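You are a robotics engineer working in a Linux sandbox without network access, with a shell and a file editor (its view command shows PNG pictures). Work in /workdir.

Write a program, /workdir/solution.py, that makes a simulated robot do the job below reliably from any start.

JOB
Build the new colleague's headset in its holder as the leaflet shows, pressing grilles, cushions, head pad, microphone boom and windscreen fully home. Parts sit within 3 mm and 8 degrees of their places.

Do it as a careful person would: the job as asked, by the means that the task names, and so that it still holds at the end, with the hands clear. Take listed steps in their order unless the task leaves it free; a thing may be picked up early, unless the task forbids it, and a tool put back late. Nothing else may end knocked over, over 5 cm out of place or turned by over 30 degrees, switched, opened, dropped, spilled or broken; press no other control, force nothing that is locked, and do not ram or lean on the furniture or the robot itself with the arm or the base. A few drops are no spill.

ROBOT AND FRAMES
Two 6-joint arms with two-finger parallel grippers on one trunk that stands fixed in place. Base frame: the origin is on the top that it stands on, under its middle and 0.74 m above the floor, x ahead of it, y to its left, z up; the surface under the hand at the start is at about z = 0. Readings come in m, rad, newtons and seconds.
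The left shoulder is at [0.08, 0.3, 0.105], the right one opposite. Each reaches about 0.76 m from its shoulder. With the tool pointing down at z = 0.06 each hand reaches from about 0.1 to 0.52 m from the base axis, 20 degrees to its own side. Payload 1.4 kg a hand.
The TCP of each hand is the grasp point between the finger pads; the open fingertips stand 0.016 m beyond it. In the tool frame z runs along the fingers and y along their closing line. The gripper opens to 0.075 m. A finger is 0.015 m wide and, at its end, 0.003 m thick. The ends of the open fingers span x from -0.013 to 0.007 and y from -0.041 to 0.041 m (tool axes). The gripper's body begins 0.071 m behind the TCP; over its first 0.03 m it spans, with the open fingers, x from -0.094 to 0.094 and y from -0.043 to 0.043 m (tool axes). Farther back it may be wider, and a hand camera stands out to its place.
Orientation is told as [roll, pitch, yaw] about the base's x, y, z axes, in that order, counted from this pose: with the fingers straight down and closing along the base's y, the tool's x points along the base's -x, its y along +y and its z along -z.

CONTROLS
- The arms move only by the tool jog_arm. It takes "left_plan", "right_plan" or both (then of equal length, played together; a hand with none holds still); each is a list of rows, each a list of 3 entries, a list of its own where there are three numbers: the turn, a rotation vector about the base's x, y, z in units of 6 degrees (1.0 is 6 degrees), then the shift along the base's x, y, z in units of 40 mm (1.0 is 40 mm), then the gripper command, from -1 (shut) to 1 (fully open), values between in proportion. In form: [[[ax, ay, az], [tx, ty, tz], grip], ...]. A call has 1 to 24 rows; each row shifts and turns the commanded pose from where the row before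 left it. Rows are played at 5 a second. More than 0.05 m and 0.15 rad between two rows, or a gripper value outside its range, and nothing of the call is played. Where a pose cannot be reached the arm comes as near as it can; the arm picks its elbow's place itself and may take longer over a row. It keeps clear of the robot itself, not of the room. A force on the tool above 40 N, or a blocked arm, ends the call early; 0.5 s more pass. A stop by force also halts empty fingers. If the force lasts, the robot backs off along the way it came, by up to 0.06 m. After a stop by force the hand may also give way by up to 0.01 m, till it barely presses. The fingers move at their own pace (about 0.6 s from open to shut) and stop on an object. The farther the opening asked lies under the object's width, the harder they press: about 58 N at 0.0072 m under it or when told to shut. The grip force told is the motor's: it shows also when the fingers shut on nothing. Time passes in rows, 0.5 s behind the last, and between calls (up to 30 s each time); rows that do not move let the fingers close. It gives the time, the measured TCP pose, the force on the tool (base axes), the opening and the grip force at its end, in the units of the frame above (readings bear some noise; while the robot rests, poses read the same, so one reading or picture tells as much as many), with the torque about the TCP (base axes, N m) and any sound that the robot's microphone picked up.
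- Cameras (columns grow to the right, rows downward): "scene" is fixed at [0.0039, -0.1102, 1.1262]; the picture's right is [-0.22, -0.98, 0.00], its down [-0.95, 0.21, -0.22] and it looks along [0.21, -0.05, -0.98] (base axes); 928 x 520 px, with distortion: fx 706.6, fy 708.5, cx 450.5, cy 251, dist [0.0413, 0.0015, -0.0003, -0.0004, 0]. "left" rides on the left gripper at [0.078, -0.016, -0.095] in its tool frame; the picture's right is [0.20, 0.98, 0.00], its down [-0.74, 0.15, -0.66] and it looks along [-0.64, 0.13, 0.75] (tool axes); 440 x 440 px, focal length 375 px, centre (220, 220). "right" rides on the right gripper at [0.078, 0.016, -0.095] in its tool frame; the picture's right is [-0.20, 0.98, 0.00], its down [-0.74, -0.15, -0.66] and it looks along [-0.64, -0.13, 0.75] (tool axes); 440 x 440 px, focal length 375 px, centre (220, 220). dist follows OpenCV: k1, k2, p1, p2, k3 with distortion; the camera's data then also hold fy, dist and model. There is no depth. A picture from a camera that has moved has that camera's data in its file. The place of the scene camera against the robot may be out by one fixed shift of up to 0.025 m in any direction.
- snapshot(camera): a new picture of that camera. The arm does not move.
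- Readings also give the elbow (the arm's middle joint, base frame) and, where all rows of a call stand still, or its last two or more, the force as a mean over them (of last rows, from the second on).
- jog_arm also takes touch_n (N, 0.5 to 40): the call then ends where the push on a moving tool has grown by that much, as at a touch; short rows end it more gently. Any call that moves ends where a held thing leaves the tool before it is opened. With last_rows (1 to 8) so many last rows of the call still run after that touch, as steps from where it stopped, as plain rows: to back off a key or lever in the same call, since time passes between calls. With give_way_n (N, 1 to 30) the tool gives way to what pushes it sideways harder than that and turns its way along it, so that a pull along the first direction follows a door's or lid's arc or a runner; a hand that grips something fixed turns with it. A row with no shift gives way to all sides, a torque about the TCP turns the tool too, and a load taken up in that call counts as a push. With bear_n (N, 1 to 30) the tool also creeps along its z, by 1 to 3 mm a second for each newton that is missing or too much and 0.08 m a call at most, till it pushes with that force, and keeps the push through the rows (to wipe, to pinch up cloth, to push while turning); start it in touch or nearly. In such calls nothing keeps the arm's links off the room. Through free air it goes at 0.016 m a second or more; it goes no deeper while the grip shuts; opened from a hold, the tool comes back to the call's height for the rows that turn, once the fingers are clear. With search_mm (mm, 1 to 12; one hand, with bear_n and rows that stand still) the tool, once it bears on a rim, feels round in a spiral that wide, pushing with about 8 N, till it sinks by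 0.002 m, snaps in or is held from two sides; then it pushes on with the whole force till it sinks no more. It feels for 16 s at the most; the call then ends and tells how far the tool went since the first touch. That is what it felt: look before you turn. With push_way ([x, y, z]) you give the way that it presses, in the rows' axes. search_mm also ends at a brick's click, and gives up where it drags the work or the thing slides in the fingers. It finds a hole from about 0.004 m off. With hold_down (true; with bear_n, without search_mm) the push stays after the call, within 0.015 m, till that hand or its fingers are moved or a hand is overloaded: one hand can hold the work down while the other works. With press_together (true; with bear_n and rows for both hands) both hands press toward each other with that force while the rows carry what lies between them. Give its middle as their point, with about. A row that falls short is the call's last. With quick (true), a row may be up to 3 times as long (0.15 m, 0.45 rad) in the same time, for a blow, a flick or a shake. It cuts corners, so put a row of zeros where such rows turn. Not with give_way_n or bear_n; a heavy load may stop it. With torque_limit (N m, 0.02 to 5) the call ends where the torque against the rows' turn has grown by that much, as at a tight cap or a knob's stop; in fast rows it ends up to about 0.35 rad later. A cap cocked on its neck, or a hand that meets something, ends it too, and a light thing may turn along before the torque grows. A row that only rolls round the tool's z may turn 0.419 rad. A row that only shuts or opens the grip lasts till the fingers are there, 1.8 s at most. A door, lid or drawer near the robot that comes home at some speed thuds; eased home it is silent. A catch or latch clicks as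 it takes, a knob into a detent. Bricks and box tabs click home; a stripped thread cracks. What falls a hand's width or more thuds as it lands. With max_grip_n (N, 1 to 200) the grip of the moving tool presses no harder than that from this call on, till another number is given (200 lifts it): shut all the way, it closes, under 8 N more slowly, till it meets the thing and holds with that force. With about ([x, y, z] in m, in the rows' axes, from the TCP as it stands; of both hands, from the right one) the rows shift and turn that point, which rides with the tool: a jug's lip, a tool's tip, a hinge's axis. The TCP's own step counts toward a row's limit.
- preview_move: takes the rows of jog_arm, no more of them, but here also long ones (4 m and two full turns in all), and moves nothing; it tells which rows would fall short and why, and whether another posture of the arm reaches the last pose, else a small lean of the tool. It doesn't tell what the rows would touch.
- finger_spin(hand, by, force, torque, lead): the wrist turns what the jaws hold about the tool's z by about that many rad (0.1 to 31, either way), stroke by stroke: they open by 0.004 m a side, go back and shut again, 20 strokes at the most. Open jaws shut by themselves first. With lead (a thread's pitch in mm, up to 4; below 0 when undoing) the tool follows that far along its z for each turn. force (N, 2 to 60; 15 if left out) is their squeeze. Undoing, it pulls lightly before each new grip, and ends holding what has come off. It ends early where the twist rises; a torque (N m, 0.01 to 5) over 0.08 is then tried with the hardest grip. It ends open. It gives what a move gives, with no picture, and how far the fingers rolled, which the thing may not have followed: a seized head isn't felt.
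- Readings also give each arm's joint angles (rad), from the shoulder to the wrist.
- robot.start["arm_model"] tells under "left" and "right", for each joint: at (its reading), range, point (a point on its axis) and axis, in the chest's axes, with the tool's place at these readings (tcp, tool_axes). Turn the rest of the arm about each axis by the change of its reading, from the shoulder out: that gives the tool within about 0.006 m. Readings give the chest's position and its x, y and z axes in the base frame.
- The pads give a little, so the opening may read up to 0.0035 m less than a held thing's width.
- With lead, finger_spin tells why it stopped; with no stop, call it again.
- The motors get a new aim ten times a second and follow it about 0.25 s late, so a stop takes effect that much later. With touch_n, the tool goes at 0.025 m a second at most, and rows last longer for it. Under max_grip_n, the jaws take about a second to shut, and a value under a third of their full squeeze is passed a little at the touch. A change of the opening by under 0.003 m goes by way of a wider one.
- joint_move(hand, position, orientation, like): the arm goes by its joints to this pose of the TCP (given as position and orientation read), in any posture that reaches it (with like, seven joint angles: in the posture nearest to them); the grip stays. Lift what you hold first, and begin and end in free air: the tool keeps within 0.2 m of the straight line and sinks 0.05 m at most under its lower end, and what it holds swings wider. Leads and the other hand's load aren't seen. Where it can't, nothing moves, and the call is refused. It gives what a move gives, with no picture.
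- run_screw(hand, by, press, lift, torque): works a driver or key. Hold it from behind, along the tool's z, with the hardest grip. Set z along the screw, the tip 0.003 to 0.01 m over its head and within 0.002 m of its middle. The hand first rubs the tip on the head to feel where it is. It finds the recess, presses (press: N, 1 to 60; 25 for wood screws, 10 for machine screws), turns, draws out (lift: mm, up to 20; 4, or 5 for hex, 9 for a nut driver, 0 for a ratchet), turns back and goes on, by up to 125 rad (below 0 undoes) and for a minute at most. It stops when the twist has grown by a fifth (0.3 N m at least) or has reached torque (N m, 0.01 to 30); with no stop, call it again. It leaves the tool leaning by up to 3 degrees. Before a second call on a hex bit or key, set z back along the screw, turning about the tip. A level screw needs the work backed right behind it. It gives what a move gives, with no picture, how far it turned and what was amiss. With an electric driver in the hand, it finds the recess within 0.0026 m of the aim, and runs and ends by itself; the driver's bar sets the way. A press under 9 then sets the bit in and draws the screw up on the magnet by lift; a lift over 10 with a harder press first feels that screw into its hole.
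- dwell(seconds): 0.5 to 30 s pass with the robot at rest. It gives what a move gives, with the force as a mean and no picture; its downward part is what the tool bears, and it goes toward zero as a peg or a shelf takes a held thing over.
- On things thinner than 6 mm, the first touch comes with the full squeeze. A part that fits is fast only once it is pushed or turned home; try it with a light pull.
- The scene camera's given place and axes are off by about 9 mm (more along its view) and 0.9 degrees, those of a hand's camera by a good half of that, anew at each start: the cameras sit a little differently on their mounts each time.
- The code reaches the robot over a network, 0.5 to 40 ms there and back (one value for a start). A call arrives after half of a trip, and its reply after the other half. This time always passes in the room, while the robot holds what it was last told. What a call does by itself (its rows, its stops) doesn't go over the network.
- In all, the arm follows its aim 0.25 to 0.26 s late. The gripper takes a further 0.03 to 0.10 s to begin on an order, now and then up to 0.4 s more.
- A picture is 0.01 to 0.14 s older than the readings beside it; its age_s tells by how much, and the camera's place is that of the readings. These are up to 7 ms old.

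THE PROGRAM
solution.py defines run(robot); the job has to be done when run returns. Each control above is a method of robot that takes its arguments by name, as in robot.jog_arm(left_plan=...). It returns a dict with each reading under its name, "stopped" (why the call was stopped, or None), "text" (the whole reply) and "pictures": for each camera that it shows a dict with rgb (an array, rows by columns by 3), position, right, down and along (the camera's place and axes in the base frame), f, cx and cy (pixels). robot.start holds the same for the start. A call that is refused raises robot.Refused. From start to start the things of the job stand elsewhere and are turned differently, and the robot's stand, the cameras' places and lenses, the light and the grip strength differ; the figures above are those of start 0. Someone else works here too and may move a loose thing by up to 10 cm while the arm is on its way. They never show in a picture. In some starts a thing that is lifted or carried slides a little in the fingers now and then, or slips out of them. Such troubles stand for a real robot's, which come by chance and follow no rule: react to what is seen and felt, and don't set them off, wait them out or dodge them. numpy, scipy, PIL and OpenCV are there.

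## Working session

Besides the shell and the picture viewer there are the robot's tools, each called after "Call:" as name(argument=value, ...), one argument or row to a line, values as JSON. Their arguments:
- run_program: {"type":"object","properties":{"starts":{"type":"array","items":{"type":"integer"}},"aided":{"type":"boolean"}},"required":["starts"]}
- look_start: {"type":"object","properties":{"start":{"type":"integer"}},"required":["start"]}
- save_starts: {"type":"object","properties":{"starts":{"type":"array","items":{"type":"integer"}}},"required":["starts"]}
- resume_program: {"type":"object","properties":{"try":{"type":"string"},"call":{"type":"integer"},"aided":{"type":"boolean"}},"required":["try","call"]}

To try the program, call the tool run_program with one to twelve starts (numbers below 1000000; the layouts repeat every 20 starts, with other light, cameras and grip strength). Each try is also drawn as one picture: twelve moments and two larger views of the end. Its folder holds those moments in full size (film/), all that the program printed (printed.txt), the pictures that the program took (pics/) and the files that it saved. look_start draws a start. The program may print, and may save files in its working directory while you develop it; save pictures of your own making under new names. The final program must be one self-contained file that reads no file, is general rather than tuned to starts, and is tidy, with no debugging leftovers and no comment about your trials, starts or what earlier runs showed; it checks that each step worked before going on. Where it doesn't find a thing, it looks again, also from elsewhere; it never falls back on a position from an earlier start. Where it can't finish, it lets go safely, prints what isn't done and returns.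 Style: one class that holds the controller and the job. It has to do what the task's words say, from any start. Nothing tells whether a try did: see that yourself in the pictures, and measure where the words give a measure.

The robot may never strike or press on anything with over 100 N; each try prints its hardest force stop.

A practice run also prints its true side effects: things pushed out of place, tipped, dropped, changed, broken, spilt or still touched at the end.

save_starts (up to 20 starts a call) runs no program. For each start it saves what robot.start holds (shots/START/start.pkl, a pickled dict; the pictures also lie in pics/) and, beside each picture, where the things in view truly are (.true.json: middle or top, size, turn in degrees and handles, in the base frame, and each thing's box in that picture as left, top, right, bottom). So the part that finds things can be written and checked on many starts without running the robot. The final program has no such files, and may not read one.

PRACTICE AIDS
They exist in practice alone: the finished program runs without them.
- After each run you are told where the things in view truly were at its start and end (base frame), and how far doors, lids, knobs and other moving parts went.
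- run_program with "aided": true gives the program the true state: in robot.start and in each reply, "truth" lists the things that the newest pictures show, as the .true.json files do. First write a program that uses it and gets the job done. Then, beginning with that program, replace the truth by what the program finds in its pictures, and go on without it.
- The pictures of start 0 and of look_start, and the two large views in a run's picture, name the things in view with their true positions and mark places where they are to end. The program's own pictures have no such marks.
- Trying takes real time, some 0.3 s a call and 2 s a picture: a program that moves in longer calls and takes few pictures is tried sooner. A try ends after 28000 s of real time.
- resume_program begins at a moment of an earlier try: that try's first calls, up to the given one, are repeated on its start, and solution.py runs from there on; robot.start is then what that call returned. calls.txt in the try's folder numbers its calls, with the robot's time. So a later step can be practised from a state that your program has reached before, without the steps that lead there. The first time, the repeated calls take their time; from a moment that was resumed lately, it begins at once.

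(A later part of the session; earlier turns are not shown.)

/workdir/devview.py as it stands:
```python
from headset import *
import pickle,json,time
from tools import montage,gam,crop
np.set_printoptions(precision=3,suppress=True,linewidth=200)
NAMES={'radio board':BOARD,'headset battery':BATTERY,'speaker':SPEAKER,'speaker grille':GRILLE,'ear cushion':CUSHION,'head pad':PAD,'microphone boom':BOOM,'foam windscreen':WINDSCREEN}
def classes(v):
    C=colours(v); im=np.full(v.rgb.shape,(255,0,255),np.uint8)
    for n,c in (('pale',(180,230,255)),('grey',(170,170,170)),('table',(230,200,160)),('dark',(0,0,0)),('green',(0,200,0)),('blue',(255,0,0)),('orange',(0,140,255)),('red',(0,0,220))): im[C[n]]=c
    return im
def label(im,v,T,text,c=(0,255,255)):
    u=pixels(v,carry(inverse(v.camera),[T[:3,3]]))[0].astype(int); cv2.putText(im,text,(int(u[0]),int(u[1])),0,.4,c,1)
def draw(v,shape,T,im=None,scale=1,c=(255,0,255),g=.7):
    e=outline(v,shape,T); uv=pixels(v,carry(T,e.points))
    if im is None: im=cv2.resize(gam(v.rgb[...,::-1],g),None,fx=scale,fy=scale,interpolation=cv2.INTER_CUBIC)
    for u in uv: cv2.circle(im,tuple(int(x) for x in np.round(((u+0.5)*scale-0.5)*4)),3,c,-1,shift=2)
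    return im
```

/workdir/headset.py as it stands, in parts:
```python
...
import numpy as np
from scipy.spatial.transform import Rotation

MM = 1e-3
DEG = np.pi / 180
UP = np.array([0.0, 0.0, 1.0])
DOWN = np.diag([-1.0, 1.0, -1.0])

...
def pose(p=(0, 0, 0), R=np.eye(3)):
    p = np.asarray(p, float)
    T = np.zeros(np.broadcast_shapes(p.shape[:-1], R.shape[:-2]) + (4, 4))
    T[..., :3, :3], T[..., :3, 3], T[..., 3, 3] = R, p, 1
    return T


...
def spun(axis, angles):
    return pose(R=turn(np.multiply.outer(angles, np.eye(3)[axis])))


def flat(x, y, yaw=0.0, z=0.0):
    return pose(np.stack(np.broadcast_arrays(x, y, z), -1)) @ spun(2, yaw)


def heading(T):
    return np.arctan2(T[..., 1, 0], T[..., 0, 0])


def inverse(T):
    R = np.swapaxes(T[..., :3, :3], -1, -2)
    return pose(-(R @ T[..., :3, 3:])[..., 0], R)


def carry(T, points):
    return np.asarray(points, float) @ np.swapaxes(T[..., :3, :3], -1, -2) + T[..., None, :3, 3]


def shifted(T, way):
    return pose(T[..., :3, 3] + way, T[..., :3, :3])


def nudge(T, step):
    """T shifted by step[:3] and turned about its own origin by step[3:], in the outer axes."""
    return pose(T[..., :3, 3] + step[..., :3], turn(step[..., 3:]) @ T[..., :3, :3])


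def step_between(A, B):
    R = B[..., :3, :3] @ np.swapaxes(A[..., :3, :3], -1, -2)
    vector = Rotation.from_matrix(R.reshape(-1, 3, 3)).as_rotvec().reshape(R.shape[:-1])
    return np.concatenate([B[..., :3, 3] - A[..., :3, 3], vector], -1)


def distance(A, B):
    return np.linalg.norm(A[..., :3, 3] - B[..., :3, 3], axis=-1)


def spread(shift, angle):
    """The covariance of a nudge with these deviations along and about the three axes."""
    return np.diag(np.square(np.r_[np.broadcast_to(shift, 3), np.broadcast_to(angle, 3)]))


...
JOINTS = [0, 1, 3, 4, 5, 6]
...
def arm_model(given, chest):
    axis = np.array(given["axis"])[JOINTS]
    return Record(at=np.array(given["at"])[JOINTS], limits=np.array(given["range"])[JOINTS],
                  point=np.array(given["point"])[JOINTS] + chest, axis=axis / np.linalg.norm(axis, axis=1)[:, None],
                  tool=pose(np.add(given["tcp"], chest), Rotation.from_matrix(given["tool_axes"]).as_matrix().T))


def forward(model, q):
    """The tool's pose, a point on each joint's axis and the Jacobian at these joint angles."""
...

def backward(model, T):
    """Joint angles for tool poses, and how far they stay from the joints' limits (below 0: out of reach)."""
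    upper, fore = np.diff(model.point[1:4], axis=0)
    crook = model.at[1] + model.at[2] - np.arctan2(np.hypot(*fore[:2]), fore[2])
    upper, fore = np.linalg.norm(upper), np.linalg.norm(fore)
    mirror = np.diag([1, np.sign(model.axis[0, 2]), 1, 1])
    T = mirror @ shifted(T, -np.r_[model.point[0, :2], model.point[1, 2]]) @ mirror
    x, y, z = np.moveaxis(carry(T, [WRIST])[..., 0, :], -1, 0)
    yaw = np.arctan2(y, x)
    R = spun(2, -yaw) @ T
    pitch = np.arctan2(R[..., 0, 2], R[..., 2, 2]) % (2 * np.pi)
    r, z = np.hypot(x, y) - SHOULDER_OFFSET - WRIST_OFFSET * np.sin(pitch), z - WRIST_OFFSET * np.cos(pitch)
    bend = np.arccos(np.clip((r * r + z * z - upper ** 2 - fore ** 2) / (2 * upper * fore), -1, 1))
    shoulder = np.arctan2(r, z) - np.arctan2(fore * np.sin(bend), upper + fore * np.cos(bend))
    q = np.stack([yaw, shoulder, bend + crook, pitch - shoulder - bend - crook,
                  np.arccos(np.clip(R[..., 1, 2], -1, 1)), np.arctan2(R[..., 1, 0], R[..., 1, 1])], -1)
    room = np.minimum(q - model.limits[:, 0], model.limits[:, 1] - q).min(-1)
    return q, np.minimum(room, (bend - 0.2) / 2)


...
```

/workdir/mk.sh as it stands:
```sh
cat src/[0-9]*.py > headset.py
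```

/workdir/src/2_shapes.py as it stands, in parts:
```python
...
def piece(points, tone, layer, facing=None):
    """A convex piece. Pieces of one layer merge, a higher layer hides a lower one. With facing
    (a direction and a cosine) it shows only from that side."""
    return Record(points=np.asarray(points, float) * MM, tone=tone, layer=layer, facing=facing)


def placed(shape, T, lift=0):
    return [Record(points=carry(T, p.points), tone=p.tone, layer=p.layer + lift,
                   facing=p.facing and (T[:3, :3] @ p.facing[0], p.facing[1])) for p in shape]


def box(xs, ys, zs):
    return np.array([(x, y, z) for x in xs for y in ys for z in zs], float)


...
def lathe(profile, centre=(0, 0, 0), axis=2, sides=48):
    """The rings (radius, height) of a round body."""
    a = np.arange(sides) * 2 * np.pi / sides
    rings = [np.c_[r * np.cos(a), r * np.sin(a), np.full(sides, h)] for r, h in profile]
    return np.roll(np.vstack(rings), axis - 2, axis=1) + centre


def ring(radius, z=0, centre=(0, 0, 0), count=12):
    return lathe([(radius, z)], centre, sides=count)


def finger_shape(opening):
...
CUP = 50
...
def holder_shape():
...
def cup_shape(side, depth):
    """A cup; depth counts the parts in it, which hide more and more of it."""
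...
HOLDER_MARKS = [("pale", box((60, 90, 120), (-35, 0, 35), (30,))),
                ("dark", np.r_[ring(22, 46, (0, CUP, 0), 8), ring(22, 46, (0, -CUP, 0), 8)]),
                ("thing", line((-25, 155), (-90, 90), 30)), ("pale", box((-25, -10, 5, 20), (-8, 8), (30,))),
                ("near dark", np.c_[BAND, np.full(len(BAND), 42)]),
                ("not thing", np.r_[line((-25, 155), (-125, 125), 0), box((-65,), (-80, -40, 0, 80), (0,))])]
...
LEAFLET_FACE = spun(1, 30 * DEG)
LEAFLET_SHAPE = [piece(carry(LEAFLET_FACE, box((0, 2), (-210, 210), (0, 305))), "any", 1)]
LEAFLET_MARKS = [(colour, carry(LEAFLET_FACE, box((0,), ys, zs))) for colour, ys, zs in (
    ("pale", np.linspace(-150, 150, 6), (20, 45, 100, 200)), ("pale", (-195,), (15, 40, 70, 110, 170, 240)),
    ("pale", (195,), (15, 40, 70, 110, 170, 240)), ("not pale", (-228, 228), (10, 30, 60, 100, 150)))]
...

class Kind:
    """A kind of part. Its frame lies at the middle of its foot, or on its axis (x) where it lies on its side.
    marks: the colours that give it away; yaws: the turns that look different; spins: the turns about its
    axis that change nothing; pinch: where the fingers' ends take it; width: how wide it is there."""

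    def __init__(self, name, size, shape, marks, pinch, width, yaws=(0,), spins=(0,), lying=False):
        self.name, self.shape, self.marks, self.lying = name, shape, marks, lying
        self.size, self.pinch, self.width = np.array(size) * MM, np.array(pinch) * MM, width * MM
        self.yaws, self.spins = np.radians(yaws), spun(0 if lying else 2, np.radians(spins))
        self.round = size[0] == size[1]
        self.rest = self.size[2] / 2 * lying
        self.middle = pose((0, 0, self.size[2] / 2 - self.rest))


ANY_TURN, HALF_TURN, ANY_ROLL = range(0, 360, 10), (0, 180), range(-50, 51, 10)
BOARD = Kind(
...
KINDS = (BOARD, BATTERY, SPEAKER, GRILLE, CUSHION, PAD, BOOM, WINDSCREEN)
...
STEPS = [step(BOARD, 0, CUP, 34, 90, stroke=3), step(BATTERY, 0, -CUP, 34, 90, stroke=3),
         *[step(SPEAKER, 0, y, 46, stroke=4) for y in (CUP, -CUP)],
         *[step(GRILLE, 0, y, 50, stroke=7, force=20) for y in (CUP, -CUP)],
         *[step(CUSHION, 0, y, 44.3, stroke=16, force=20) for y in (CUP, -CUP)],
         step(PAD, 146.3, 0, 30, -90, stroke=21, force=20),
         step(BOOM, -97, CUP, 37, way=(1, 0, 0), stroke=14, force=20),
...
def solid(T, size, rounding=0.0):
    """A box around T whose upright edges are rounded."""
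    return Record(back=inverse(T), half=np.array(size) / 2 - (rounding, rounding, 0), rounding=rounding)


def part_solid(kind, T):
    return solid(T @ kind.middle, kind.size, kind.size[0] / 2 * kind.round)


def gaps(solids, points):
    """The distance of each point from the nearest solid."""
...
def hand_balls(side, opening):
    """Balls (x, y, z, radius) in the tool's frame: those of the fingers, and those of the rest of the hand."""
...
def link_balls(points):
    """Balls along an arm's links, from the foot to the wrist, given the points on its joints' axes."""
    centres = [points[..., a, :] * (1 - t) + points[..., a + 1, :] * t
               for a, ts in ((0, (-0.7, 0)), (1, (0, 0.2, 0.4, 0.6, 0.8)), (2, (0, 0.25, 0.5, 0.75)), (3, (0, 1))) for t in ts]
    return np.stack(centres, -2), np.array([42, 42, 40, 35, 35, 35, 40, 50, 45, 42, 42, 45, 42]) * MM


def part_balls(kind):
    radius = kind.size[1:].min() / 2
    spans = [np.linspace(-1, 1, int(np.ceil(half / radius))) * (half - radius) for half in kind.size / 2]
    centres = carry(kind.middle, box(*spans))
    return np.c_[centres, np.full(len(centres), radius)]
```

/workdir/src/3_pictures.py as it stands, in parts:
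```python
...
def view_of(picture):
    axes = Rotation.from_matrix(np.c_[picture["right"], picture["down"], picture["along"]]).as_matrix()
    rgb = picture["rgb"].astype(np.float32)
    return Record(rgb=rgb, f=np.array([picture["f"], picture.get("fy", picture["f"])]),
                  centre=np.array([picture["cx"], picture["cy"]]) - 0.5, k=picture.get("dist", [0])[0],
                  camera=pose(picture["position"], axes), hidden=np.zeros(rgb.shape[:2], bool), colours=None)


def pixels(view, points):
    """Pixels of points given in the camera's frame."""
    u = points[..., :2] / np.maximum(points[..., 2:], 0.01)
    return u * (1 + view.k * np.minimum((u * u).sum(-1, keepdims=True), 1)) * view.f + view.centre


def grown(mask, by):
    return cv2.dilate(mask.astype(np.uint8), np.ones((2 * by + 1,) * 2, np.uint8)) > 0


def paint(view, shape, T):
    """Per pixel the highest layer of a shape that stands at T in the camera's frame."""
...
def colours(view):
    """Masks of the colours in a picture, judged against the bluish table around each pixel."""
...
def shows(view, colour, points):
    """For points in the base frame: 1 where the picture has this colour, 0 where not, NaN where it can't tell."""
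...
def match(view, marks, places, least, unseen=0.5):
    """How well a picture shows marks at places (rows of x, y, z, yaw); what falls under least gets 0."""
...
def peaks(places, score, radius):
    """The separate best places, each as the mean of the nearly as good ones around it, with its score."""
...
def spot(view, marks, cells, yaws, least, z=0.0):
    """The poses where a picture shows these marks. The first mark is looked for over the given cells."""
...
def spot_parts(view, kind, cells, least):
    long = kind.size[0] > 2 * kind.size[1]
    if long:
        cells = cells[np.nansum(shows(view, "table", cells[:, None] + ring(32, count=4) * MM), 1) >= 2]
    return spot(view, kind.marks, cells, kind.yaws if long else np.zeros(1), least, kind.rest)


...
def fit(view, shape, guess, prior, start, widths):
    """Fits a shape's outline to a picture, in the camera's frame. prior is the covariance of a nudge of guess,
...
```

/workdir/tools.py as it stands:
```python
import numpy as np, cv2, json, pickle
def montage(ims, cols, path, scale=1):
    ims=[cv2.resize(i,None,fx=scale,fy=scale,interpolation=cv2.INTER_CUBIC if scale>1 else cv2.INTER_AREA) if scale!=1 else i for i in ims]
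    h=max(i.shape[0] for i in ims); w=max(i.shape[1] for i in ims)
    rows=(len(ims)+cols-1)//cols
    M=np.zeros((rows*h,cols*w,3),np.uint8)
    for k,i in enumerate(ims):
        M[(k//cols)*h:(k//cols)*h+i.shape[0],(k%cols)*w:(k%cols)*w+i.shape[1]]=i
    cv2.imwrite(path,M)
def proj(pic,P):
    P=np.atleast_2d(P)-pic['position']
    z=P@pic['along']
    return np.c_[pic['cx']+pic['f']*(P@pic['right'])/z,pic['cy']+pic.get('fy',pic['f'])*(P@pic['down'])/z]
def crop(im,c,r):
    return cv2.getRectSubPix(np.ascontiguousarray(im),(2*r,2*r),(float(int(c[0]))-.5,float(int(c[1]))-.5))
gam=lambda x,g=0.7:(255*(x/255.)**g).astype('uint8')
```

Call:
run_program(
  starts=[0],
)

```text
start 0: the program ran to its end; ended at 6 s after 162 calls; force stops 0; side effects: none; picture: runs/012_start0/film.png
truly, at the start (base frame, m): radio board middle [0.294, 0.209, 0.006], turned 70.0 degrees; headset battery middle [0.373, -0.406, 0.006], turned 91.0 degrees; speaker middle [0.373, 0.339, 0.006], turned 99.0 degrees; speaker middle [0.272, -0.261, 0.006], turned 34.0 degrees; speaker grille middle [0.101, 0.068, 0.005], turned 65.0 degrees; ear cushion middle [0.139, 0.199, 0.013], turned -45.0 degrees; speaker grille middle [0.243, -0.574, 0.005], turned -105.0 degrees; ear cushion middle [0.135, -0.112, 0.013], turned -117.0 degrees; head pad middle [0.168, -0.237, 0.012], turned -25.0 degrees; microphone boom middle [0.302, 0.12, 0.006], turned 36.0 degrees; foam windscreen middle [0.467, -0.447, 0.011], turned 38.0 degrees; headset frame middle [0.334, -0.1, 0.041], turned -90.0 degrees; leaflet middle [0.567, -0.124, 0.133], turned -88.0 degrees
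truly, at the end (base frame, m): radio board middle [0.294, 0.209, 0.006], turned 70.0 degrees; headset battery middle [0.373, -0.406, 0.006], turned 91.0 degrees; speaker middle [0.373, 0.339, 0.006], turned 99.0 degrees; speaker middle [0.272, -0.261, 0.006], turned 34.0 degrees; speaker grille middle [0.101, 0.068, 0.005], turned 65.0 degrees; ear cushion middle [0.139, 0.199, 0.013], turned -45.0 degrees; speaker grille middle [0.243, -0.574, 0.005], turned -105.0 degrees; ear cushion middle [0.135, -0.112, 0.013], turned -117.0 degrees; head pad middle [0.168, -0.237, 0.012], turned -25.0 degrees; microphone boom middle [0.302, 0.12, 0.006], turned 36.0 degrees; foam windscreen middle [0.467, -0.447, 0.011], turned 38.0 degrees; headset frame middle [0.334, -0.1, 0.041], turned -90.0 degrees; leaflet middle [0.567, -0.124, 0.133], turned -88.0 degrees
-0.039 right hand would fall short: row 5, 6 (row 5: the arm would meet the robot's body; short by 0.026 m and 0.105 rad; no clear posture reaches the last pose from here; it does with the tool turned by [-0.436, 0.262, -0.157] rad about the base axes)
-0.015 right hand would fall short: row 5, 6 (row 5: the arm would meet the robot's body; short by 0.003 m and 0.017 rad; no clear posture reaches the last pose from here; it does with the tool turned by [0.087, 0.244, 0.0] rad about the base axes)
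0.006 right hand would fall short: row 6 (row 6: the arm would meet the robot's body; short by 0.003 m and 0.0 rad; no clear posture reaches the last pose from here; it does with the tool turned by [-0.244, 0.07, -0.052] rad about the base axes)
0.023 every row is in reach
None ['stopped', 'text', 't', 'right hand out of reach, approached as far as the arm can', "right joints allow a turn about the tool's z of", 'chest position', 'chest axes', 'pictures'] t: 5.9
left_position: [0.3976, 0.2956, 0.1194]
left_orientation: [-0.005, 0.012, -0.002]
left_ft_force: [-0.2, 1.3, 0.2]
left_wrist_torque: [0.01, 0.01, 0.01]
left_gripper_width: 0.075
left_gripper_force: 0.0
left_joint angles: [0.009, 0.442, 0.0, 1.307, 1.405, 1.566, 0.007]
left_elbow: [0.1928, 0.299, 0.344]
right_position: [0.1857, -0.3489, 0.1021]
right_orientation: [-0.002, -0.253, -0.426]
right_ft_force: [0.9, -0.2, 0.5]
right_wrist_torque: [0.0, -0.01, 0.04]
right_gripper_width: 0.075
righ
```

```bash
cd /workdir; cat > t.py <<'E'
from devview import *
D=pickle.load(open('runs/012_start0/log.pkl','rb')); st=pickle.load(open('shots/0/start.pkl','rb')); m=arm_model(st['arm_model']['right'],st['chest position'])
F,B=hand_balls(1,.075); H=np.r_[F,B]; out=[]
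for q,o,t in D:
    f=forward(m,q); c,rad=link_balls(f.points); d=np.linalg.norm(carry(f.tool,H[:,:3])[:,None]-c[None,:7],axis=-1)-H[:,3:]-rad[:7]
    i,j=np.unravel_index(d.argmin(),d.shape); out.append((round(o*1000),'X' if 'short' in t else '.',i-len(F),j))
print(' '.join('%d%s(%d,%d)'%o for o in sorted(out)))
E
python t.py
```

```text
-39X(6,2) -38X(2,2) -37X(6,2) -35X(6,2) -35X(6,2) -35X(7,2) -34X(-22,2) -34X(-3,2) -33X(-17,2) -33X(-16,2) -31X(6,4) -30X(-17,2) -30X(7,2) -29X(-6,2) -29X(6,2) -28X(-16,2) -28X(3,2) -28X(6,3) -28X(7,2) -27X(-20,2) -27X(4,2) -27X(4,2) -27X(4,2) -26X(5,2) -26X(6,2) -25X(-17,2) -25X(6,2) -25X(6,3) -24X(6,2) -23X(6,3) -22X(-26,2) -22X(4,2) -22X(6,3) -21X(-6,1) -20X(-6,2) -20X(6,3) -20X(6,3) -17X(6,3) -15X(-17,2) -15X(-6,2) -15X(5,2) -15X(6,2) -15X(6,2) -14X(5,2) -14X(6,2) -13X(-17,2) -12.(6,4) -12X(-23,2) -12X(-9,2) -11X(-3,2) -10X(-17,2) -9X(-12,2) -9X(4,2) -8.(6,3) -7X(6,1) -7X(6,3) -6X(-17,2) -5.(6,4) -5.(6,4) -5X(-20,2) -5X(-3,2) -5X(6,2) -4X(-17,2) -4X(6,3) -3X(-3,2) -2X(-20,2) -2X(2,2) 0.(6,3) 0.(6,4) 1X(6,2) 2X(6,2) 2X(6,2) 3X(-17,2) 3X(-17,2) 3X(4,2) 5.(-3,2) 5.(6,4) 5X(-15,2) 6.(6,2) 6.(6,3) 6X(-17,2) 6X(-16,2) 6X(-3,2) 8.(-12,2) 8.(6,4) 8X(5,2) 9.(6,3) 9.(6,4) 9X(-18,2) 9X(-17,2) 10.(6,2) 10.(6,3) 10X(-3,2) 11.(-12,2) 12.(-12,2) 13.(-20,2) 13.(6,3) 14.(-28,2) 14.(-6,2) 14.(6,4) 16.(-16,2) 16.(-9,2) 16.(6,3) 17.(-17,2) 17.(6,2) 17.(6,3) 17.(6,3) 18.(6,3) 19.(6,2) 19.(6,2) 19.(6,2) 20.(-6,2) 20.(-3,2) 20.(6,2) 20.(6,4) 21.(6,2) 21.(6,3) 22.(5,2) 23.(-3,2) 23.(-3,2) 23.(6,3) 23.(6,3) 24.(-17,2) 24.(-3,2) 24.(6,2) 25.(5,2) 25.(6,2) 25.(6,3) 26.(-6,2) 26.(-3,2) 26.(-3,2) 26.(5,2) 27.(-20,2) 27.(-15,2) 27.(-2,2) 27.(6,2) 27.(6,3) 27.(6,3) 27X(-3,2) 29.(6,4) 30.(-2,2) 30.(6,2) 31.(-17,2) 31.(6,2) 31.(6,4) 32.(-3,2) 32.(6,2) 33.(-17,2) 33.(6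,2) 34.(6,4) 35.(-2,2) 35.(-2,2) 36.(-16,2) 36.(-6,2) 36.(6,4) 37.(6,2) 38.(-12,2) 38.(6,4) 39.(6,4) 40.(6,4)
```

```bash
cd /workdir; python - <<'E'
s=open('src/2_shapes.py').read()
s=s.replace("[42, 42, 40, 35, 35, 35, 40, 50, 45, 42, 42, 45, 42]","[42, 48, 52, 35, 35, 35, 40, 50, 45, 42, 42, 45, 42]")
a=s.index('class Kind:'); b=s.index('ANY_TURN, HALF_TURN')
s=s[:a]+'''def part_kind(name, size, shape, marks, pinch, width, yaws=(0,), spins=(0,), lying=False):
    """A kind of part. Its frame lies at the middle of its foot, or on its axis (x) where it lies on its side.
    marks: the colours that give it away; pinch: where the fingers' ends take it; width: how wide it is there;
    yaws: the turns that look different; spins: the turns about its axis that change nothing."""
    size = np.array(size) * MM
    return Record(name=name, size=size, shape=shape, marks=marks, pinch=np.array(pinch) * MM, width=width * MM,
                  yaws=np.radians(yaws), spins=spun(0 if lying else 2, np.radians(spins)), lying=lying,
                  round=size[0] == size[1], rest=size[2] / 2 * lying, middle=pose((0, 0, size[2] / 2 * (not lying))))


'''+s[b:].replace(' = Kind(',' = part_kind(')
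open('src/2_shapes.py','w').write(s)
s=open('src/1_geometry.py').read()
s=s.replace('''def backward(model, T):
    """Joint angles for tool poses, and how far they stay from the joints' limits (below 0: out of reach)."""''','''def backward(model, T, offsets=0.0):
    """Joint readings for tool poses, and how far they stay from the joints' limits (below 0: out of reach)."""''')
s=s.replace("np.arctan2(R[..., 1, 0], R[..., 1, 1])], -1)","np.arctan2(R[..., 1, 0], R[..., 1, 1])], -1) - offsets")
s=s.replace("from scipy.spatial.transform","from scipy.sparse.csgraph import dijkstra\nfrom scipy.spatial.transform")
s=s.replace("DOWN = np.diag([-1.0, 1.0, -1.0])","DOWN = np.diag([-1.0, 1.0, -1.0, 1.0])")
open('src/1_geometry.py','w').write(s)
E
cat > src/4_control.py <<'E'


# ---------------------------------------------------------------- the controller and the job

OPEN = 0.075
FRICTION = np.array([5, 10, 9, 6, 6, 7]) * 1e-3  # rad by which each joint trails its aim
STIFFNESS = np.array([80, 80, 80, 10, 10, 10])  # N m per rad
PARKED = np.array([-1.0, -0.45, 1.9, 1.25, np.pi / 2, 0])

# The estimate holds for each arm its joints' offsets, their sag per metre of lever, their wander from posture
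# to posture and a nudge of its camera; then nudges of the holder and of the part at hand.
OFFSET, SAG, WANDER, MOUNT = np.arange(24).reshape(4, 6)
HOLDER, PART = 48 + np.arange(12).reshape(2, 6)
ARM_DOUBT = np.r_[[0.025] * 6, [0, 0.02, 0.02, 0.05, 0.05, 0.05], [0.003] * 6, [0.005] * 3, [0.01] * 3]
PICTURE_DOUBT = spread(0.00015, 0.0015)

CELL = 0.004
TABLE = box(np.arange(-0.16, 0.88, CELL), np.arange(-0.84, 0.84, CELL), (0,))


class HeadsetBuilder:
    """Finds the holder and the parts, calibrates the arms by what their cameras see, and builds the headset."""

    def __init__(self, robot):
        self.robot, self.reading = robot, robot.start
        self.arms = [self.new_arm("left", -1, 0), self.new_arm("right", 1, 24)]
        self.x = np.zeros(60)
        self.P = np.diag(np.r_[ARM_DOUBT, ARM_DOUBT, np.zeros(12)] ** 2)
        self.holder_anchor = self.part_anchor = self.leaflet = self.builder = None
        self.loose, self.mounted = [], []
        self.bare, self.searched = np.zeros(len(TABLE), bool), np.zeros(len(TABLE), bool)
        self.random = np.random.default_rng(0)

    def new_arm(self, name, side, first):
        eye = Rotation.from_matrix([[-0.2018 * side, -0.7395, -0.6422], [0.9794, -0.1524 * side, -0.1323 * side],
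                                    [0, -0.6557, 0.755]]).as_matrix()
        arm = Record(name=name, side=side, first=first, eye=pose((0.078, 0.016 * side, -0.095), eye), grip=OPEN,
                     model=arm_model(self.reading["arm_model"][name], self.reading["chest position"]),
                     held=None, calibrated=False)
        arm.aim = self.joints(arm)
        return arm

    # ------------------------------------------------------------ where things are

    def joints(self, arm):
        return np.array(self.reading[arm.name + "_joint angles"])[JOINTS]

    def width(self, arm):
        return self.reading[arm.name + "_gripper_width"]

    def bend(self, arm, q, x):
        """By how much the joints truly stand beyond their readings."""
        own = x[..., arm.first:]
        return own[..., OFFSET] + own[..., WANDER] + own[..., SAG] * forward(arm.model, q).jacobian[..., 2, :]

    def tool(self, arm, x=None):
        q = self.joints(arm)
        read = pose(self.reading[arm.name + "_position"],
                    Rotation.from_euler("xyz", self.reading[arm.name + "_orientation"]).as_matrix()) @ DOWN
        bent = q + self.bend(arm, q, self.x if x is None else x)
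        return nudge(read, step_between(forward(arm.model, q).tool, forward(arm.model, bent).tool))

    def eye(self, arm, x):
        return nudge(arm.eye, x[..., arm.first + MOUNT])

    def camera(self, arm, x):
        return self.tool(arm, x) @ self.eye(arm, x)

    def holder(self, x=None):
        return nudge(self.holder_anchor, (self.x if x is None else x)[..., HOLDER])

    def part(self, x=None):
        """The pose of the part at hand: in the tool's frame while it is held, else in the base frame."""
        return nudge(self.part_anchor, (self.x if x is None else x)[..., PART])

    def solve(self, arm, T):
        """The joint readings that truly put the tool at T, and their room to the limits."""
        q, room = backward(arm.model, T, self.x[arm.first + OFFSET])
        return q + self.x[arm.first + OFFSET] - self.bend(arm, q, self.x), room

    def forget(self, states, doubt):
        self.x[states], self.P[states], self.P[:, states] = 0, 0, 0
        self.P[np.ix_(states, states)] = doubt

    def expect(self, pose_of):
        """A pose that follows from the estimate, how it changes with it, and its covariance."""
        poses = pose_of(self.x + 1e-5 * np.eye(len(self.x) + 1, len(self.x), -1))
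        slope = step_between(poses[0], poses[1:]).T / 1e-5
        return Record(pose=poses[0], slope=slope, doubt=slope @ self.P @ slope.T + PICTURE_DOUBT)

    def learn(self, view, shape, seen_as, least, starts=None, first_width=3.0):
        """Fits a shape that should stand at seen_as(x) in the camera's frame, and corrects the estimate by it."""
        expected = self.expect(seen_as)
        found = best_fit(view, shape, expected.pose, expected.doubt, [expected.pose] if starts is None else starts, first_width)
        if found.support < least:
            return False
        before = self.x.copy()
        for _ in range(2):
            gain = self.P @ expected.slope.T @ np.linalg.inv(expected.doubt)
            self.x = before + gain @ (step_between(expected.pose, found.pose) + expected.slope @ (self.x - before))
            doubt, expected = expected.doubt, self.expect(seen_as)
        self.P -= gain @ (doubt - np.linalg.inv(np.linalg.inv(doubt) + found.information)) @ gain.T
        return True

    # ------------------------------------------------------------ keeping clear

    def solids(self, without=None, frame=True):
        """What the arms must not meet. Without frame, the headset's frame is left out."""
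        found = [solid(pose(), (0.11, 0.11, 0.16), 0.055), solid(pose((-0.04, 0, 0.3)), (0.14, 0.07, 0.5))]
        found += [solid(pose((*arm.model.point[0, :2], 0)), (0.08, 0.205, 0.006)) for arm in self.arms]
        found += [part_solid(p.kind, p.pose) for p in self.loose if p is not without and p.sure]
        if self.holder_anchor is not None:
            H = self.holder()
            found.append(solid(H @ pose((0.0657, 0, 0)), (0.204, 0.2, 0.06)))
            found += [solid(H @ pose((0.066, y, 0)), (0.03, 0.05, 0.016)) for y in (-0.1, 0.1)]
            found += [part_solid(s.kind, H @ s.seat) for s in self.mounted]
            if frame:
                found += [solid(H @ pose((0.058, 0, 0.04)), (0.194, 0.17, 0.022), 0.03),
                          solid(H @ pose((-0.036, CUP * MM, 0.037)), (0.022, 0.015, 0.014))]
            if self.leaflet is not None:
                found.append(solid(H @ self.leaflet @ LEAFLET_FACE @ pose((0.08, 0, 0.14)), (0.17, 0.44, 0.34)))
        return found

    def clearance(self, arm, q, opening, solids, floor, load=None):
        """For rows of joint readings: the least room (m) around the arm, its fingers and their load,
        and the height of the fingers and the load over the floor."""
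        state = forward(arm.model, q + self.bend(arm, q, self.x))
        fingers, body = hand_balls(arm.side, opening)
        fingers = fingers if load is None else np.r_[fingers, load]
        hand = np.r_[fingers, body]
        centres, (links, link_radii) = carry(state.tool, hand[:, :3]), link_balls(state.points)
        own = np.linalg.norm(centres[:, :, None] - links[:, None, :6], axis=-1) - hand[:, 3:] - link_radii[:6]
        centres, radii = np.concatenate([centres, links[:, 5:]], 1), np.r_[hand[:, 3], link_radii[5:]]
        heights = centres[..., 2] - radii
        radii[len(fingers):] += 0.008
        others, other_radii = self.balls(self.arms[arm is self.arms[0]])
        apart = np.linalg.norm(centres[:, len(fingers):, None] - others, axis=-1) - radii[len(fingers):, None] - other_radii
        room = np.min([(gaps(solids, centres) - radii).min(1), own.min((1, 2)), apart.min((1, 2)) - 0.01,
                       heights[:, len(fingers):].min(1) - 0.015], 0)
        return room, heights[:, :len(fingers)].min(1) - floor

    def balls(self, arm):
        """Centres and radii of the balls that make up an arm as it stands, the fingers as one."""
        body = np.r_[hand_balls(arm.side, 0)[1], [(-0.015, 0, -0.025, 0.05)]]
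        links, radii = link_balls(forward(arm.model, self.joints(arm)).points)
        return np.r_[links, carry(self.tool(arm), body[:, :3])], np.r_[radii, body[:, 3]]

    def load(self, arm):
        if arm.held is not None:
            balls = part_balls(arm.held)
            return np.c_[carry(self.part(), balls[:, :3]), balls[:, 3]]

    def rate(self, arm, T, opening, solids, floor=0.001, load=None):
        """The cost of tool poses: low where joints and hand have room, infinite where they can't be taken."""
        q, play = self.solve(arm, T.reshape(-1, 4, 4))
        cost, ok = np.full(len(q), np.inf), play > 0.04
        if ok.any():
            room, height = self.clearance(arm, q[ok], opening, solids, floor, load)
            crowded = np.clip(1 - room / 0.012, 0, 1) ** 2 + 0.5 * np.clip(1 - play[ok] / 0.2, 0, 1) ** 2
            cost[ok] = np.where((room > 0) & (height > 0), crowded, np.inf)
        return cost.reshape(T.shape[:-2])

    def effort(self, arm, T):
        return np.linalg.norm((self.solve(arm, T)[0] - self.joints(arm)) * (1, 1, 1, 0.6, 0.6, 0.4), axis=-1)

    def route(self, arm, goal):
        """Joint postures that lead to a goal with room all the way, or None."""
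        ends = np.array([self.joints(arm), goal])
        tools = forward(arm.model, ends).tool
        lifted, play = backward(arm.model, np.vstack([shifted(tools, z * UP) for z in (0.02, 0.045, 0.08, 0.13)]))
        share = self.random.uniform(-0.1, 1.1, (30, 1))
        vias = np.tile(PARKED, (30, 1)) + self.random.normal(0, 0.25, (30, 6))
        vias[:, [0, 5]] = (ends[0] * (1 - share) + ends[1] * share)[:, [0, 5]]
        nodes = np.vstack([ends, lifted[play > 0.02], np.clip(vias, *(arm.model.limits + (0.05, -0.05)).T)])
        lengths = np.linalg.norm((nodes[:, None] - nodes) * (1, 1, 1, 0.6, 0.6, 0.4), axis=-1) + 0.02
        solids, load, opening = self.solids(), self.load(arm), max(self.width(arm), arm.grip)

        def margin(q):
            return np.minimum(*self.clearance(arm, q, opening, solids, 0.02, load))

        def blocked(a, b):
            q = np.linspace(nodes[a], nodes[b], 2 + int(lengths[a, b] / 0.03))
            allowed = at_ends - 0.002 + 0.2 * distance(forward(arm.model, q).tool[:, None], tools)
            return (margin(q) < np.minimum(allowed.min(1), 0.012)).any()

        at_ends = margin(ends)
        while True:
            total, toward = dijkstra(lengths, indices=1, return_predecessors=True)
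            if not np.isfinite(total[0]):
                return None
            path = [0]
            while path[-1] != 1:
                path.append(toward[path[-1]])
            cut = [(a, b) for a, b in zip(path, path[1:]) if blocked(a, b)]
            if not cut:
                return nodes[path]
            for a, b in cut:
                lengths[a, b] = lengths[b, a] = np.inf

    # ------------------------------------------------------------ moving

    def play(self, arm, aims, touching=False, **options):
        """Leads the aims of an arm's joints through these values, a row each. False if it was stopped."""
        path = forward(arm.model, np.vstack([arm.aim, aims])).tool
        rows, before, whole = [], self.joints(arm), True
        for s in step_between(path[:-1], path[1:]):
            count = 1 + int(max(np.linalg.norm(s[:3]) / 0.045, np.linalg.norm(s[3:]) / 0.14))
            rows += [[list(s[3:] / count / (6 * DEG)), list(s[:3] / count / 0.04), 2 * arm.grip / OPEN - 1]] * count
        while rows and whole:
            self.reading = self.robot.jog_arm(**{arm.name + "_plan": rows[:24]}, **options)
            whole = not self.reading["stopped"] and not any("out of reach" in key for key in self.reading)
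            rows = rows[24:]
        q = self.joints(arm)
        arm.aim = np.array(aims[-1]) if whole else q
        if not touching and (abs(arm.aim - q) < 4 * FRICTION).all():
            arm.aim = q + np.clip(arm.aim - q, -1.5 * FRICTION, 1.5 * FRICTION)
        kept, wander = np.exp(-np.linalg.norm(q - before) / 1.5), arm.first + WANDER
        self.x[wander] *= kept
        self.P[wander] *= kept
        self.P[:, wander] *= kept
        self.P[wander, wander] += (1 - kept ** 2) * ARM_DOUBT[WANDER] ** 2
        return whole

    def follow(self, arm, postures, speed=1.0):
        """Moves smoothly through joint postures."""
        q = np.vstack([np.linspace(a, b, 30) for a, b in zip(postures, postures[1:])])
        tools = forward(arm.model, q).tool
        steps = step_between(tools[:-1], tools[1:])
        rows = np.r_[0, np.cumsum(np.max([np.linalg.norm(steps[:, :3], axis=1) / 0.028, np.linalg.norm(steps[:, 3:], axis=1) / 0.09,
                                          abs(np.diff(q, axis=0)).max(1) / 0.1], 0))] / speed
        t = np.linspace(0, 1, 3 + int(rows[-1]))[1:]
        aims = np.stack([np.interp(rows[-1] * t * t * (3 - 2 * t), rows, angles) for angles in q.T], -1)
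        aims += FRICTION * np.clip((postures[-1] - postures[-2]) / 0.01, -1, 1)
        return self.play(arm, np.r_[aims, aims[-1:]])

    def travel(self, arm, T):
        """Takes the tool to T by a clear way, with the other arm out of the way. False if there is none."""
        self.park(self.arms[arm is self.arms[0]])
        goal, play = self.solve(arm, T)
        postures = self.route(arm, goal) if play > 0 else None
        return postures is not None and self.follow(arm, postures, 1.0 if arm.held is None else 0.7)

    def park(self, arm):
        if abs(self.joints(arm) - PARKED).max() > 0.1:
            postures = self.route(arm, PARKED)
            if postures is None or not self.follow(arm, postures):
                raise RuntimeError(f"the {arm.name} arm finds no clear way back")

    def missing(self, arm, T):
        """The joint steps that bring the tool from where it is to T."""
        return self.solve(arm, T)[0] - self.solve(arm, self.tool(arm))[0]

    def steer(self, arm, T, pace=0.012):
        """A short, straight move to T, pace metres a row, that makes up for the joints' friction."""
        q, need = self.joints(arm), self.missing(arm, T)
        way = np.sign(need) * (abs(need) > 0.002)
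        end = np.where(way == 0, arm.aim, way * np.maximum(way * (q + need) + FRICTION, way * (arm.aim + 0.7 * need)))
        count = 1 + int(max(distance(self.tool(arm), T) / pace, abs(need).max() / 0.07))
        return self.play(arm, end - np.r_[np.linspace(1, 0, count + 1)[1:], 0][:, None] * need * abs(way))

    def settle(self, arm, T, tolerance, tries=6, point=(0, 0, 0)):
        """Steers until a point of the tool lies within tolerance (along x, y, z) of where it would be at T."""
        for _ in range(tries):
            now = self.tool(arm)
            if (abs(carry(T, [point]) - carry(now, [point])) < tolerance).all() and abs(step_between(now, T)[3:]).max() < 0.02:
                return True
            self.steer(arm, T)
        return False

    def set_grip(self, arm, opening, **options):
        arm.grip = float(np.clip(opening, 0, OPEN))
        self.play(arm, [arm.aim] * 3, touching=True, **options)

    def push(self, arm, force, point):
        """How far the joints' aims must lead them for a point of the tool to push with this force."""
        lever = self.tool(arm)[:3, :3] @ point
        return forward(arm.model, self.joints(arm)).jacobian.T @ np.r_[force, np.cross(lever, force)] / STIFFNESS
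E
cat >> src/3_pictures.py <<'E'


def best_fit(view, shape, guess, prior, starts, first_width):
    """The best fit from several starting poses."""
    widths = np.geomspace(max(first_width, 2), 1.3, 3 + int(first_width / 3))
    found = max((fit(view, shape, guess, prior, start, widths) for start in starts), key=lambda f: f.support)
    return fit(view, shape, guess, prior, found.pose, (1.2, 1.2))


def free_fit(view, shape, T, doubt, first_width):
    """Fits a shape near T in the base frame, where the covariance doubt is given too."""
    back = inverse(view.camera)
    axes = np.kron(np.eye(2), back[:3, :3])
    return best_fit(view, shape, back @ T, axes @ doubt @ axes.T, [back @ T], first_width)


def laid_flat(view, T, height):
    """A pose in the camera's frame as the level pose at this height that looks the same."""
    T, eye = view.camera @ T, view.camera[:3, 3]
    return flat(*(eye + (T[:3, 3] - eye) * (height - eye[2]) / (T[2, 3] - eye[2]))[:2], heading(T), height)


def fit_part(view, kind, T):
    """Fits a part that was spotted at T, whichever way it is turned."""
    width = 0.004 * view.f[0] / distance(view.camera, T)
    turns = [0] if kind.size[0] > 2 * kind.size[1] else kind.yaws
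    return max((free_fit(view, kind.shape, T @ spun(2, yaw), spread((0.006, 0.006, 0.004), (0.03, 0.03, 0.3)), width)
                for yaw in turns), key=lambda f: f.support)
E
cat > src/5_seeing.py <<'E'

    # ------------------------------------------------------------ seeing

    def look(self, arm):
        """A picture from a hand, with its own fingers blanked out."""
        view = view_of(self.robot.snapshot(camera=arm.name)["pictures"][arm.name])
        view.camera = self.camera(arm, self.x)
        view.hidden = grown(paint(view, finger_shape(self.width(arm)), inverse(self.eye(arm, self.x))), 3)
        return view

    def look_at(self, arm, point, span, yaws=None):
        """Points a hand's camera at a point from about this far, as steeply as it can. None if it can't."""
        yaws = np.radians(ANY_TURN[::2]) if yaws is None else yaws
        R = (spun(2, yaws)[:, None] @ spun(1, np.radians([20, 0, -20, -40, -60])) @ DOWN).reshape(-1, 1, 4, 4)
        spans, ray = span * np.array([0.8, 1, 1.3, 1.7, 2.2]), np.array([0, -0.17, 0.985])
        T = pose(point) @ R @ pose(-carry(arm.eye, np.outer(spans, ray)))
        slant = 1 + (T @ arm.eye)[..., 2, :3] @ ray
        cost = (self.rate(arm, T, OPEN, self.solids(), 0.04, self.load(arm)) + 3 * slant + 2 * abs(np.log(spans / span))
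                + 0.1 * self.effort(arm, T))
        for best in np.argsort(cost, None)[:4]:
            if np.isfinite(cost.flat[best]) and self.travel(arm, T.reshape(-1, 4, 4)[best]):
                return self.look(arm)

    def blank_known(self, view, arm=None):
        """The view with the robot, the holder and the leaflet blanked out too."""
        back, H = inverse(view.camera), self.holder()
        shape = self.assembly() + ([] if self.leaflet is None else placed(LEAFLET_SHAPE, self.leaflet))
        known = paint(view, shape + [piece(lathe([(50, 0), (50, 60)]) + carry(inverse(H), [(0, 0, 0)]) / MM, None, 1)], back @ H)
        for other in self.arms:
            centres, radii = self.balls(other)
            for centre, radius in list(zip(carry(back, centres), radii))[:7 if other is arm else None]:
                if centre[2] > 0.06:
                    u, v = np.clip(pixels(view, centre), -3000, 3000)
                    cv2.circle(known, (int(u), int(v)), int(0.8 * radius * view.f[0] / centre[2]), 1, -1)
        return Record(**{**vars(view), "hidden": view.hidden | (known > 0)})

    def assembly(self):
        """The shape of the holder with all that is mounted so far."""
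        shape = holder_shape()
        for side in (-1, 1):
            inside = [s for s in self.mounted if np.allclose(s.seat[:2, 3], (0, side * CUP * MM))]
            shape += cup_shape(side, len(inside) + bool(inside))
            shape += placed(inside[-1].kind.shape, inside[-1].seat, 8) if inside else []
        for s in self.mounted:
            shape += placed(s.kind.shape, s.seat, 8) if s.seat[0, 3] else []
        return shape

    def spot_holder(self, view, cells, yaws):
        """The holder's pose in the camera's frame if a picture shows it, else None."""
        for T, _ in spot(view, HOLDER_MARKS, cells, yaws, 0.05)[:5]:
            width = 0.012 * view.f[0] / distance(view.camera, T)
            found = free_fit(view, self.assembly(), T, spread((0.02, 0.02, 0.015), (0.04, 0.04, 0.1)), width)
            if found.support > 0.4 and found.count > 100:
                return found.pose

    def see_holder(self, arm, view):
        """Corrects the estimate by the holder in a hand's picture."""
        def seen_as(x):
            return inverse(self.camera(arm, x)) @ self.holder(x)

        if not self.learn(view, self.assembly(), seen_as, 0.35, first_width=5):
            around = carry(self.holder(), box(np.arange(0.01, 0.17, 0.005), np.arange(-0.08, 0.08, 0.005), (0,)))
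            start = self.spot_holder(view, around, heading(self.holder()) + np.radians(np.arange(-16, 17, 4)))
            if start is None or not self.learn(view, self.assembly(), seen_as, 0.35, [start]):
                return False
        view.camera = self.camera(arm, self.x)
        return True

    def see_fingers(self, arm):
        """Finds where the camera sits on the hand by the fingers' outlines."""
        view = self.look(arm)
        view.hidden = np.zeros_like(view.hidden)
        view.hidden[340:] = True
        tips = inverse(self.eye(arm, self.x)) @ pose(box(*[(-0.006, 0, 0.006)] * 3))
        return self.learn(view, finger_shape(self.width(arm)), lambda x: inverse(self.eye(arm, x)), 0.45, tips, 8)

    def calibrate(self, arm):
        """Learns an arm's errors from its fingers and from the holder, seen from several sides."""
        arm.calibrated = True
        radial = np.arctan2(*(self.holder()[:2, 3] - arm.model.point[0, :2])[::-1])
        for opening in (0.02, OPEN):
            self.set_grip(arm, opening)
            self.see_fingers(arm)
        seen = 0
        for x, span, roll in ((0.05, 0.27, 0), (0.03, 0.2, -70), (0.03, 0.2, 70), (0.01, 0.15, 0)):
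            view = self.look_at(arm, carry(self.holder(), [(x, 0, 0.04)])[0], span, radial + np.radians([-20, 0, 20]) + roll * DEG)
            if view is not None and self.see_holder(arm, view):
                seen += 1
                self.survey(view, arm)
        return seen >= 2

    def see_leaflet(self, view):
        """Finds the leaflet behind the holder, in the holder's frame."""
        H = self.holder()
        yaws = heading(H) + np.radians(np.arange(-15, 16, 3))
        cells = carry(H, box(np.arange(0.17, 0.33, 0.008), np.arange(-0.3, 0.3, 0.01), (0,)))
        places = np.c_[np.repeat(cells, len(yaws), 0), np.tile(yaws, len(cells))]
        fits = [free_fit(view, LEAFLET_SHAPE, T, spread((0.03, 0.03, 0.002), (0.01, 0.02, 0.1)), 10)
                for T, _ in peaks(places, match(view, LEAFLET_MARKS, places, 0.02, 0.85), 0.035)[:8]]
        best = max(fits, key=lambda f: f.support, default=None)
        if best is not None and best.support > 0.3:
            self.leaflet = inverse(H) @ laid_flat(view, best.pose, 0)

    def survey(self, view, arm=None):
        """Notes the loose parts and the bare table that a picture shows. What a hand's camera shows is
        checked by its outline; what the scene camera shows stays a hint."""
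        colours(view)
        view = self.blank_known(view, arm)
        table = shows(view, "table", TABLE)
        seen = ~np.isnan(table) & (np.linalg.norm(TABLE - view.camera[:3, 3], axis=1) < (0.55 if arm else 1.8))
        self.bare |= seen & (table == 1)
        self.searched |= seen & bool(arm)
        found = []
        for kind in self.wanted():
            for T, score in spot_parts(view, kind, TABLE[seen], 0.15 if arm else 0.4)[:4]:
                if arm is None:
                    found.append(Record(kind=kind, pose=T, score=score, sure=False))
                elif (fitted := fit_part(view, kind, T)).support > 0.4 and fitted.count > 20:
                    found.append(Record(kind=kind, pose=laid_flat(view, fitted.pose, kind.rest), score=fitted.support, sure=True))
        self.loose = [p for p in self.loose if not (shows(view, "table", carry(p.pose, ring(8, 2) * MM)) == 1).all()]
        kept = []
        for p in sorted(found, key=lambda p: -p.score) + self.loose:
            if not any(distance(p.pose, o.pose) < 0.022 and (o.sure or o.kind is p.kind) and (o.sure or not p.sure) for o in kept):
                kept.append(p)
        self.loose = kept

    def wanted(self):
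        return [kind for kind in KINDS if any(s.kind is kind for s in STEPS[len(self.mounted):])]

    def get_bearings(self):
        """Draws the arms back, finds the holder and the leaflet, and calibrates the arm that is to build."""
        for arm in self.arms:
            self.follow(arm, [self.joints(arm), np.r_[self.joints(arm)[0], PARKED[1:]], PARKED])
        scene = view_of(self.robot.snapshot(camera="scene")["pictures"]["scene"])
        seen = self.spot_holder(scene, box(np.arange(0.1, 0.65, 0.006), np.arange(-0.5, 0.5, 0.006), (0,)),
                                np.radians(np.arange(-90, 91, 5)))
        if seen is None:
            raise RuntimeError("the holder wasn't found")
        self.holder_anchor = laid_flat(scene, seen, 0)
        self.forget(HOLDER, spread((0.025, 0.025, 0.0002), (0.0005, 0.0005, 0.04)))
        self.see_leaflet(scene)
        self.builder = min(self.arms, key=lambda arm: np.linalg.norm(arm.model.point[0] - self.holder()[:3, 3]))
        if not self.calibrate(self.builder):
            raise RuntimeError("the hand's camera doesn't find the holder")
        scene.camera = self.holder() @ inverse(seen)
        self.survey(scene)
E
cat > src/9_run.py <<'E'


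def run(robot):
    HeadsetBuilder(robot).build()
E
cat > devrun.py <<'E'
"""Dev shim: records every call for offline replay, logs fits."""
import sys,pickle,shutil,os,time,traceback; sys.path.insert(0,'/workdir')
import numpy as np
np.set_printoptions(precision=3,suppress=True,linewidth=200)
class Recorder:
    def __init__(s,robot):
        s.r=robot; s.start=robot.start; s.Refused=robot.Refused; s.calls=[]; shutil.copy('/workdir/headset.py','headset_used.py')
    def __getattr__(s,name):
        def call(**kw):
            r=getattr(s.r,name)(**kw)
            s.calls.append((name,kw,{k:({c:{a:b for a,b in p.items() if a!='rgb'} for c,p in v.items()} if k=='pictures' else v) for k,v in r.items() if k!='text' or r.get('stopped')}))
            return r
        return call
    def save(s): pickle.dump((s.start,s.calls),open('calls.pkl','wb'))
class Replay:
    Refused=type('Refused',(Exception,),{})
    def __init__(s,folder):
        s.folder=folder; s.start,s.all=pickle.load(open(folder+'/calls.pkl','rb')); s.calls=[]
    def __getattr__(s,name):
        import cv2
        def call(**kw):
            if len(s.calls)>=len(s.all): raise SystemExit
            n,k,r=s.all[len(s.calls)]; s.calls.append(0)
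            if n!=name: print('DIVERGED at',len(s.calls),n,name); raise SystemExit
            r=dict(r); r['pictures']={c:{**p,'rgb':cv2.imread(f'{s.folder}/pics/{len(s.calls):03d}_{c}.png')[...,::-1].copy()} for c,p in r.get('pictures',{}).items()}
            return r
        return call
def traced(H,robot,out):
    """Subclass of the builder that writes what it does to out."""
    B=H.HeadsetBuilder; last={}
    def log(*a): print(f'[{len(robot.calls)}]',*a,file=out,flush=True)
    if not hasattr(H,'_bf'): H._bf=H.best_fit
    def bf(*a): last['f']=H._bf(*a); last['a']=a; return last['f']
    H.best_fit=bf
    class T(B):
        def learn(s,view,shape,seen_as,least,*a,**k):
            ok=B.learn(s,view,shape,seen_as,least,*a,**k); f=last['f']; d=H.step_between(last['a'][2],f.pose)*1000
            log('  learn',sys._getframe(1).f_code.co_name,'ok' if ok else 'NO','sup %.2f n %d surp %.0f'%(f.support,f.count,f.surprise),d.round(1))
            if hasattr(T,'hook'): T.hook(s,view,shape,f,ok,sys._getframe(1).f_code.co_name)
            return ok
        def play(s,arm,aims,*a,**k):
            ok=B.play(s,arm,aims,*a,**k)
            if not ok: log('  PLAY CUT',s.reading['stopped'],[(k,v) for k,v in s.reading.items() if 'reach' in k])
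            return ok
    def wrap(name):
        f=getattr(B,name)
        def g(s,*a,**k):
            d=' '.join(getattr(getattr(v,'kind',v),'name','') for v in a); log('>',name,d); r=f(s,*a,**k)
            if isinstance(r,(bool,np.bool_,float,str)) or r is None: log('<',name,r)
            return r
        setattr(T,name,g)
    for n in TRACE:
        if hasattr(B,n): wrap(n)
    T.log=staticmethod(log)
    return T
TRACE='calibrate find search fetch pick ferry drag put_down mount insert press seated recover inspect pull_out flip'.split()
def go(robot,job,**more):
    import headset as H
    R=Recorder(robot); T=traced(H,R,open('trace.txt','w')); t=time.process_time()
    try: job(T(R))
    finally: R.save(); print('cpu %.0f'%(time.process_time()-t))
E
cat > solution.py <<'E'
import sys; sys.path.insert(0,'/workdir')
from devrun import *
from headset import *
def job(b):
    b.get_bearings(); H=b.holder(); print('holder',carry(H,[(.057,0,0)])[0],heading(H)/DEG,'leaflet',None if b.leaflet is None else (b.leaflet[:2,3],heading(b.leaflet)/DEG))
    b.calibrate(b.arms[b.builder is b.arms[0]])
    for a in b.arms: print((b.x[a.first:a.first+24]*1000).round().astype(int))
    print('; '.join('%s %.3f %.3f %.2f%s'%(p.kind.name.split()[-1],*p.pose[:2,3],p.score,'!' if p.sure else '') for p in b.loose))
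def run(robot): go(robot,job)
E
sh mk.sh; python -c "import headset"
```

```text
(no output)
```

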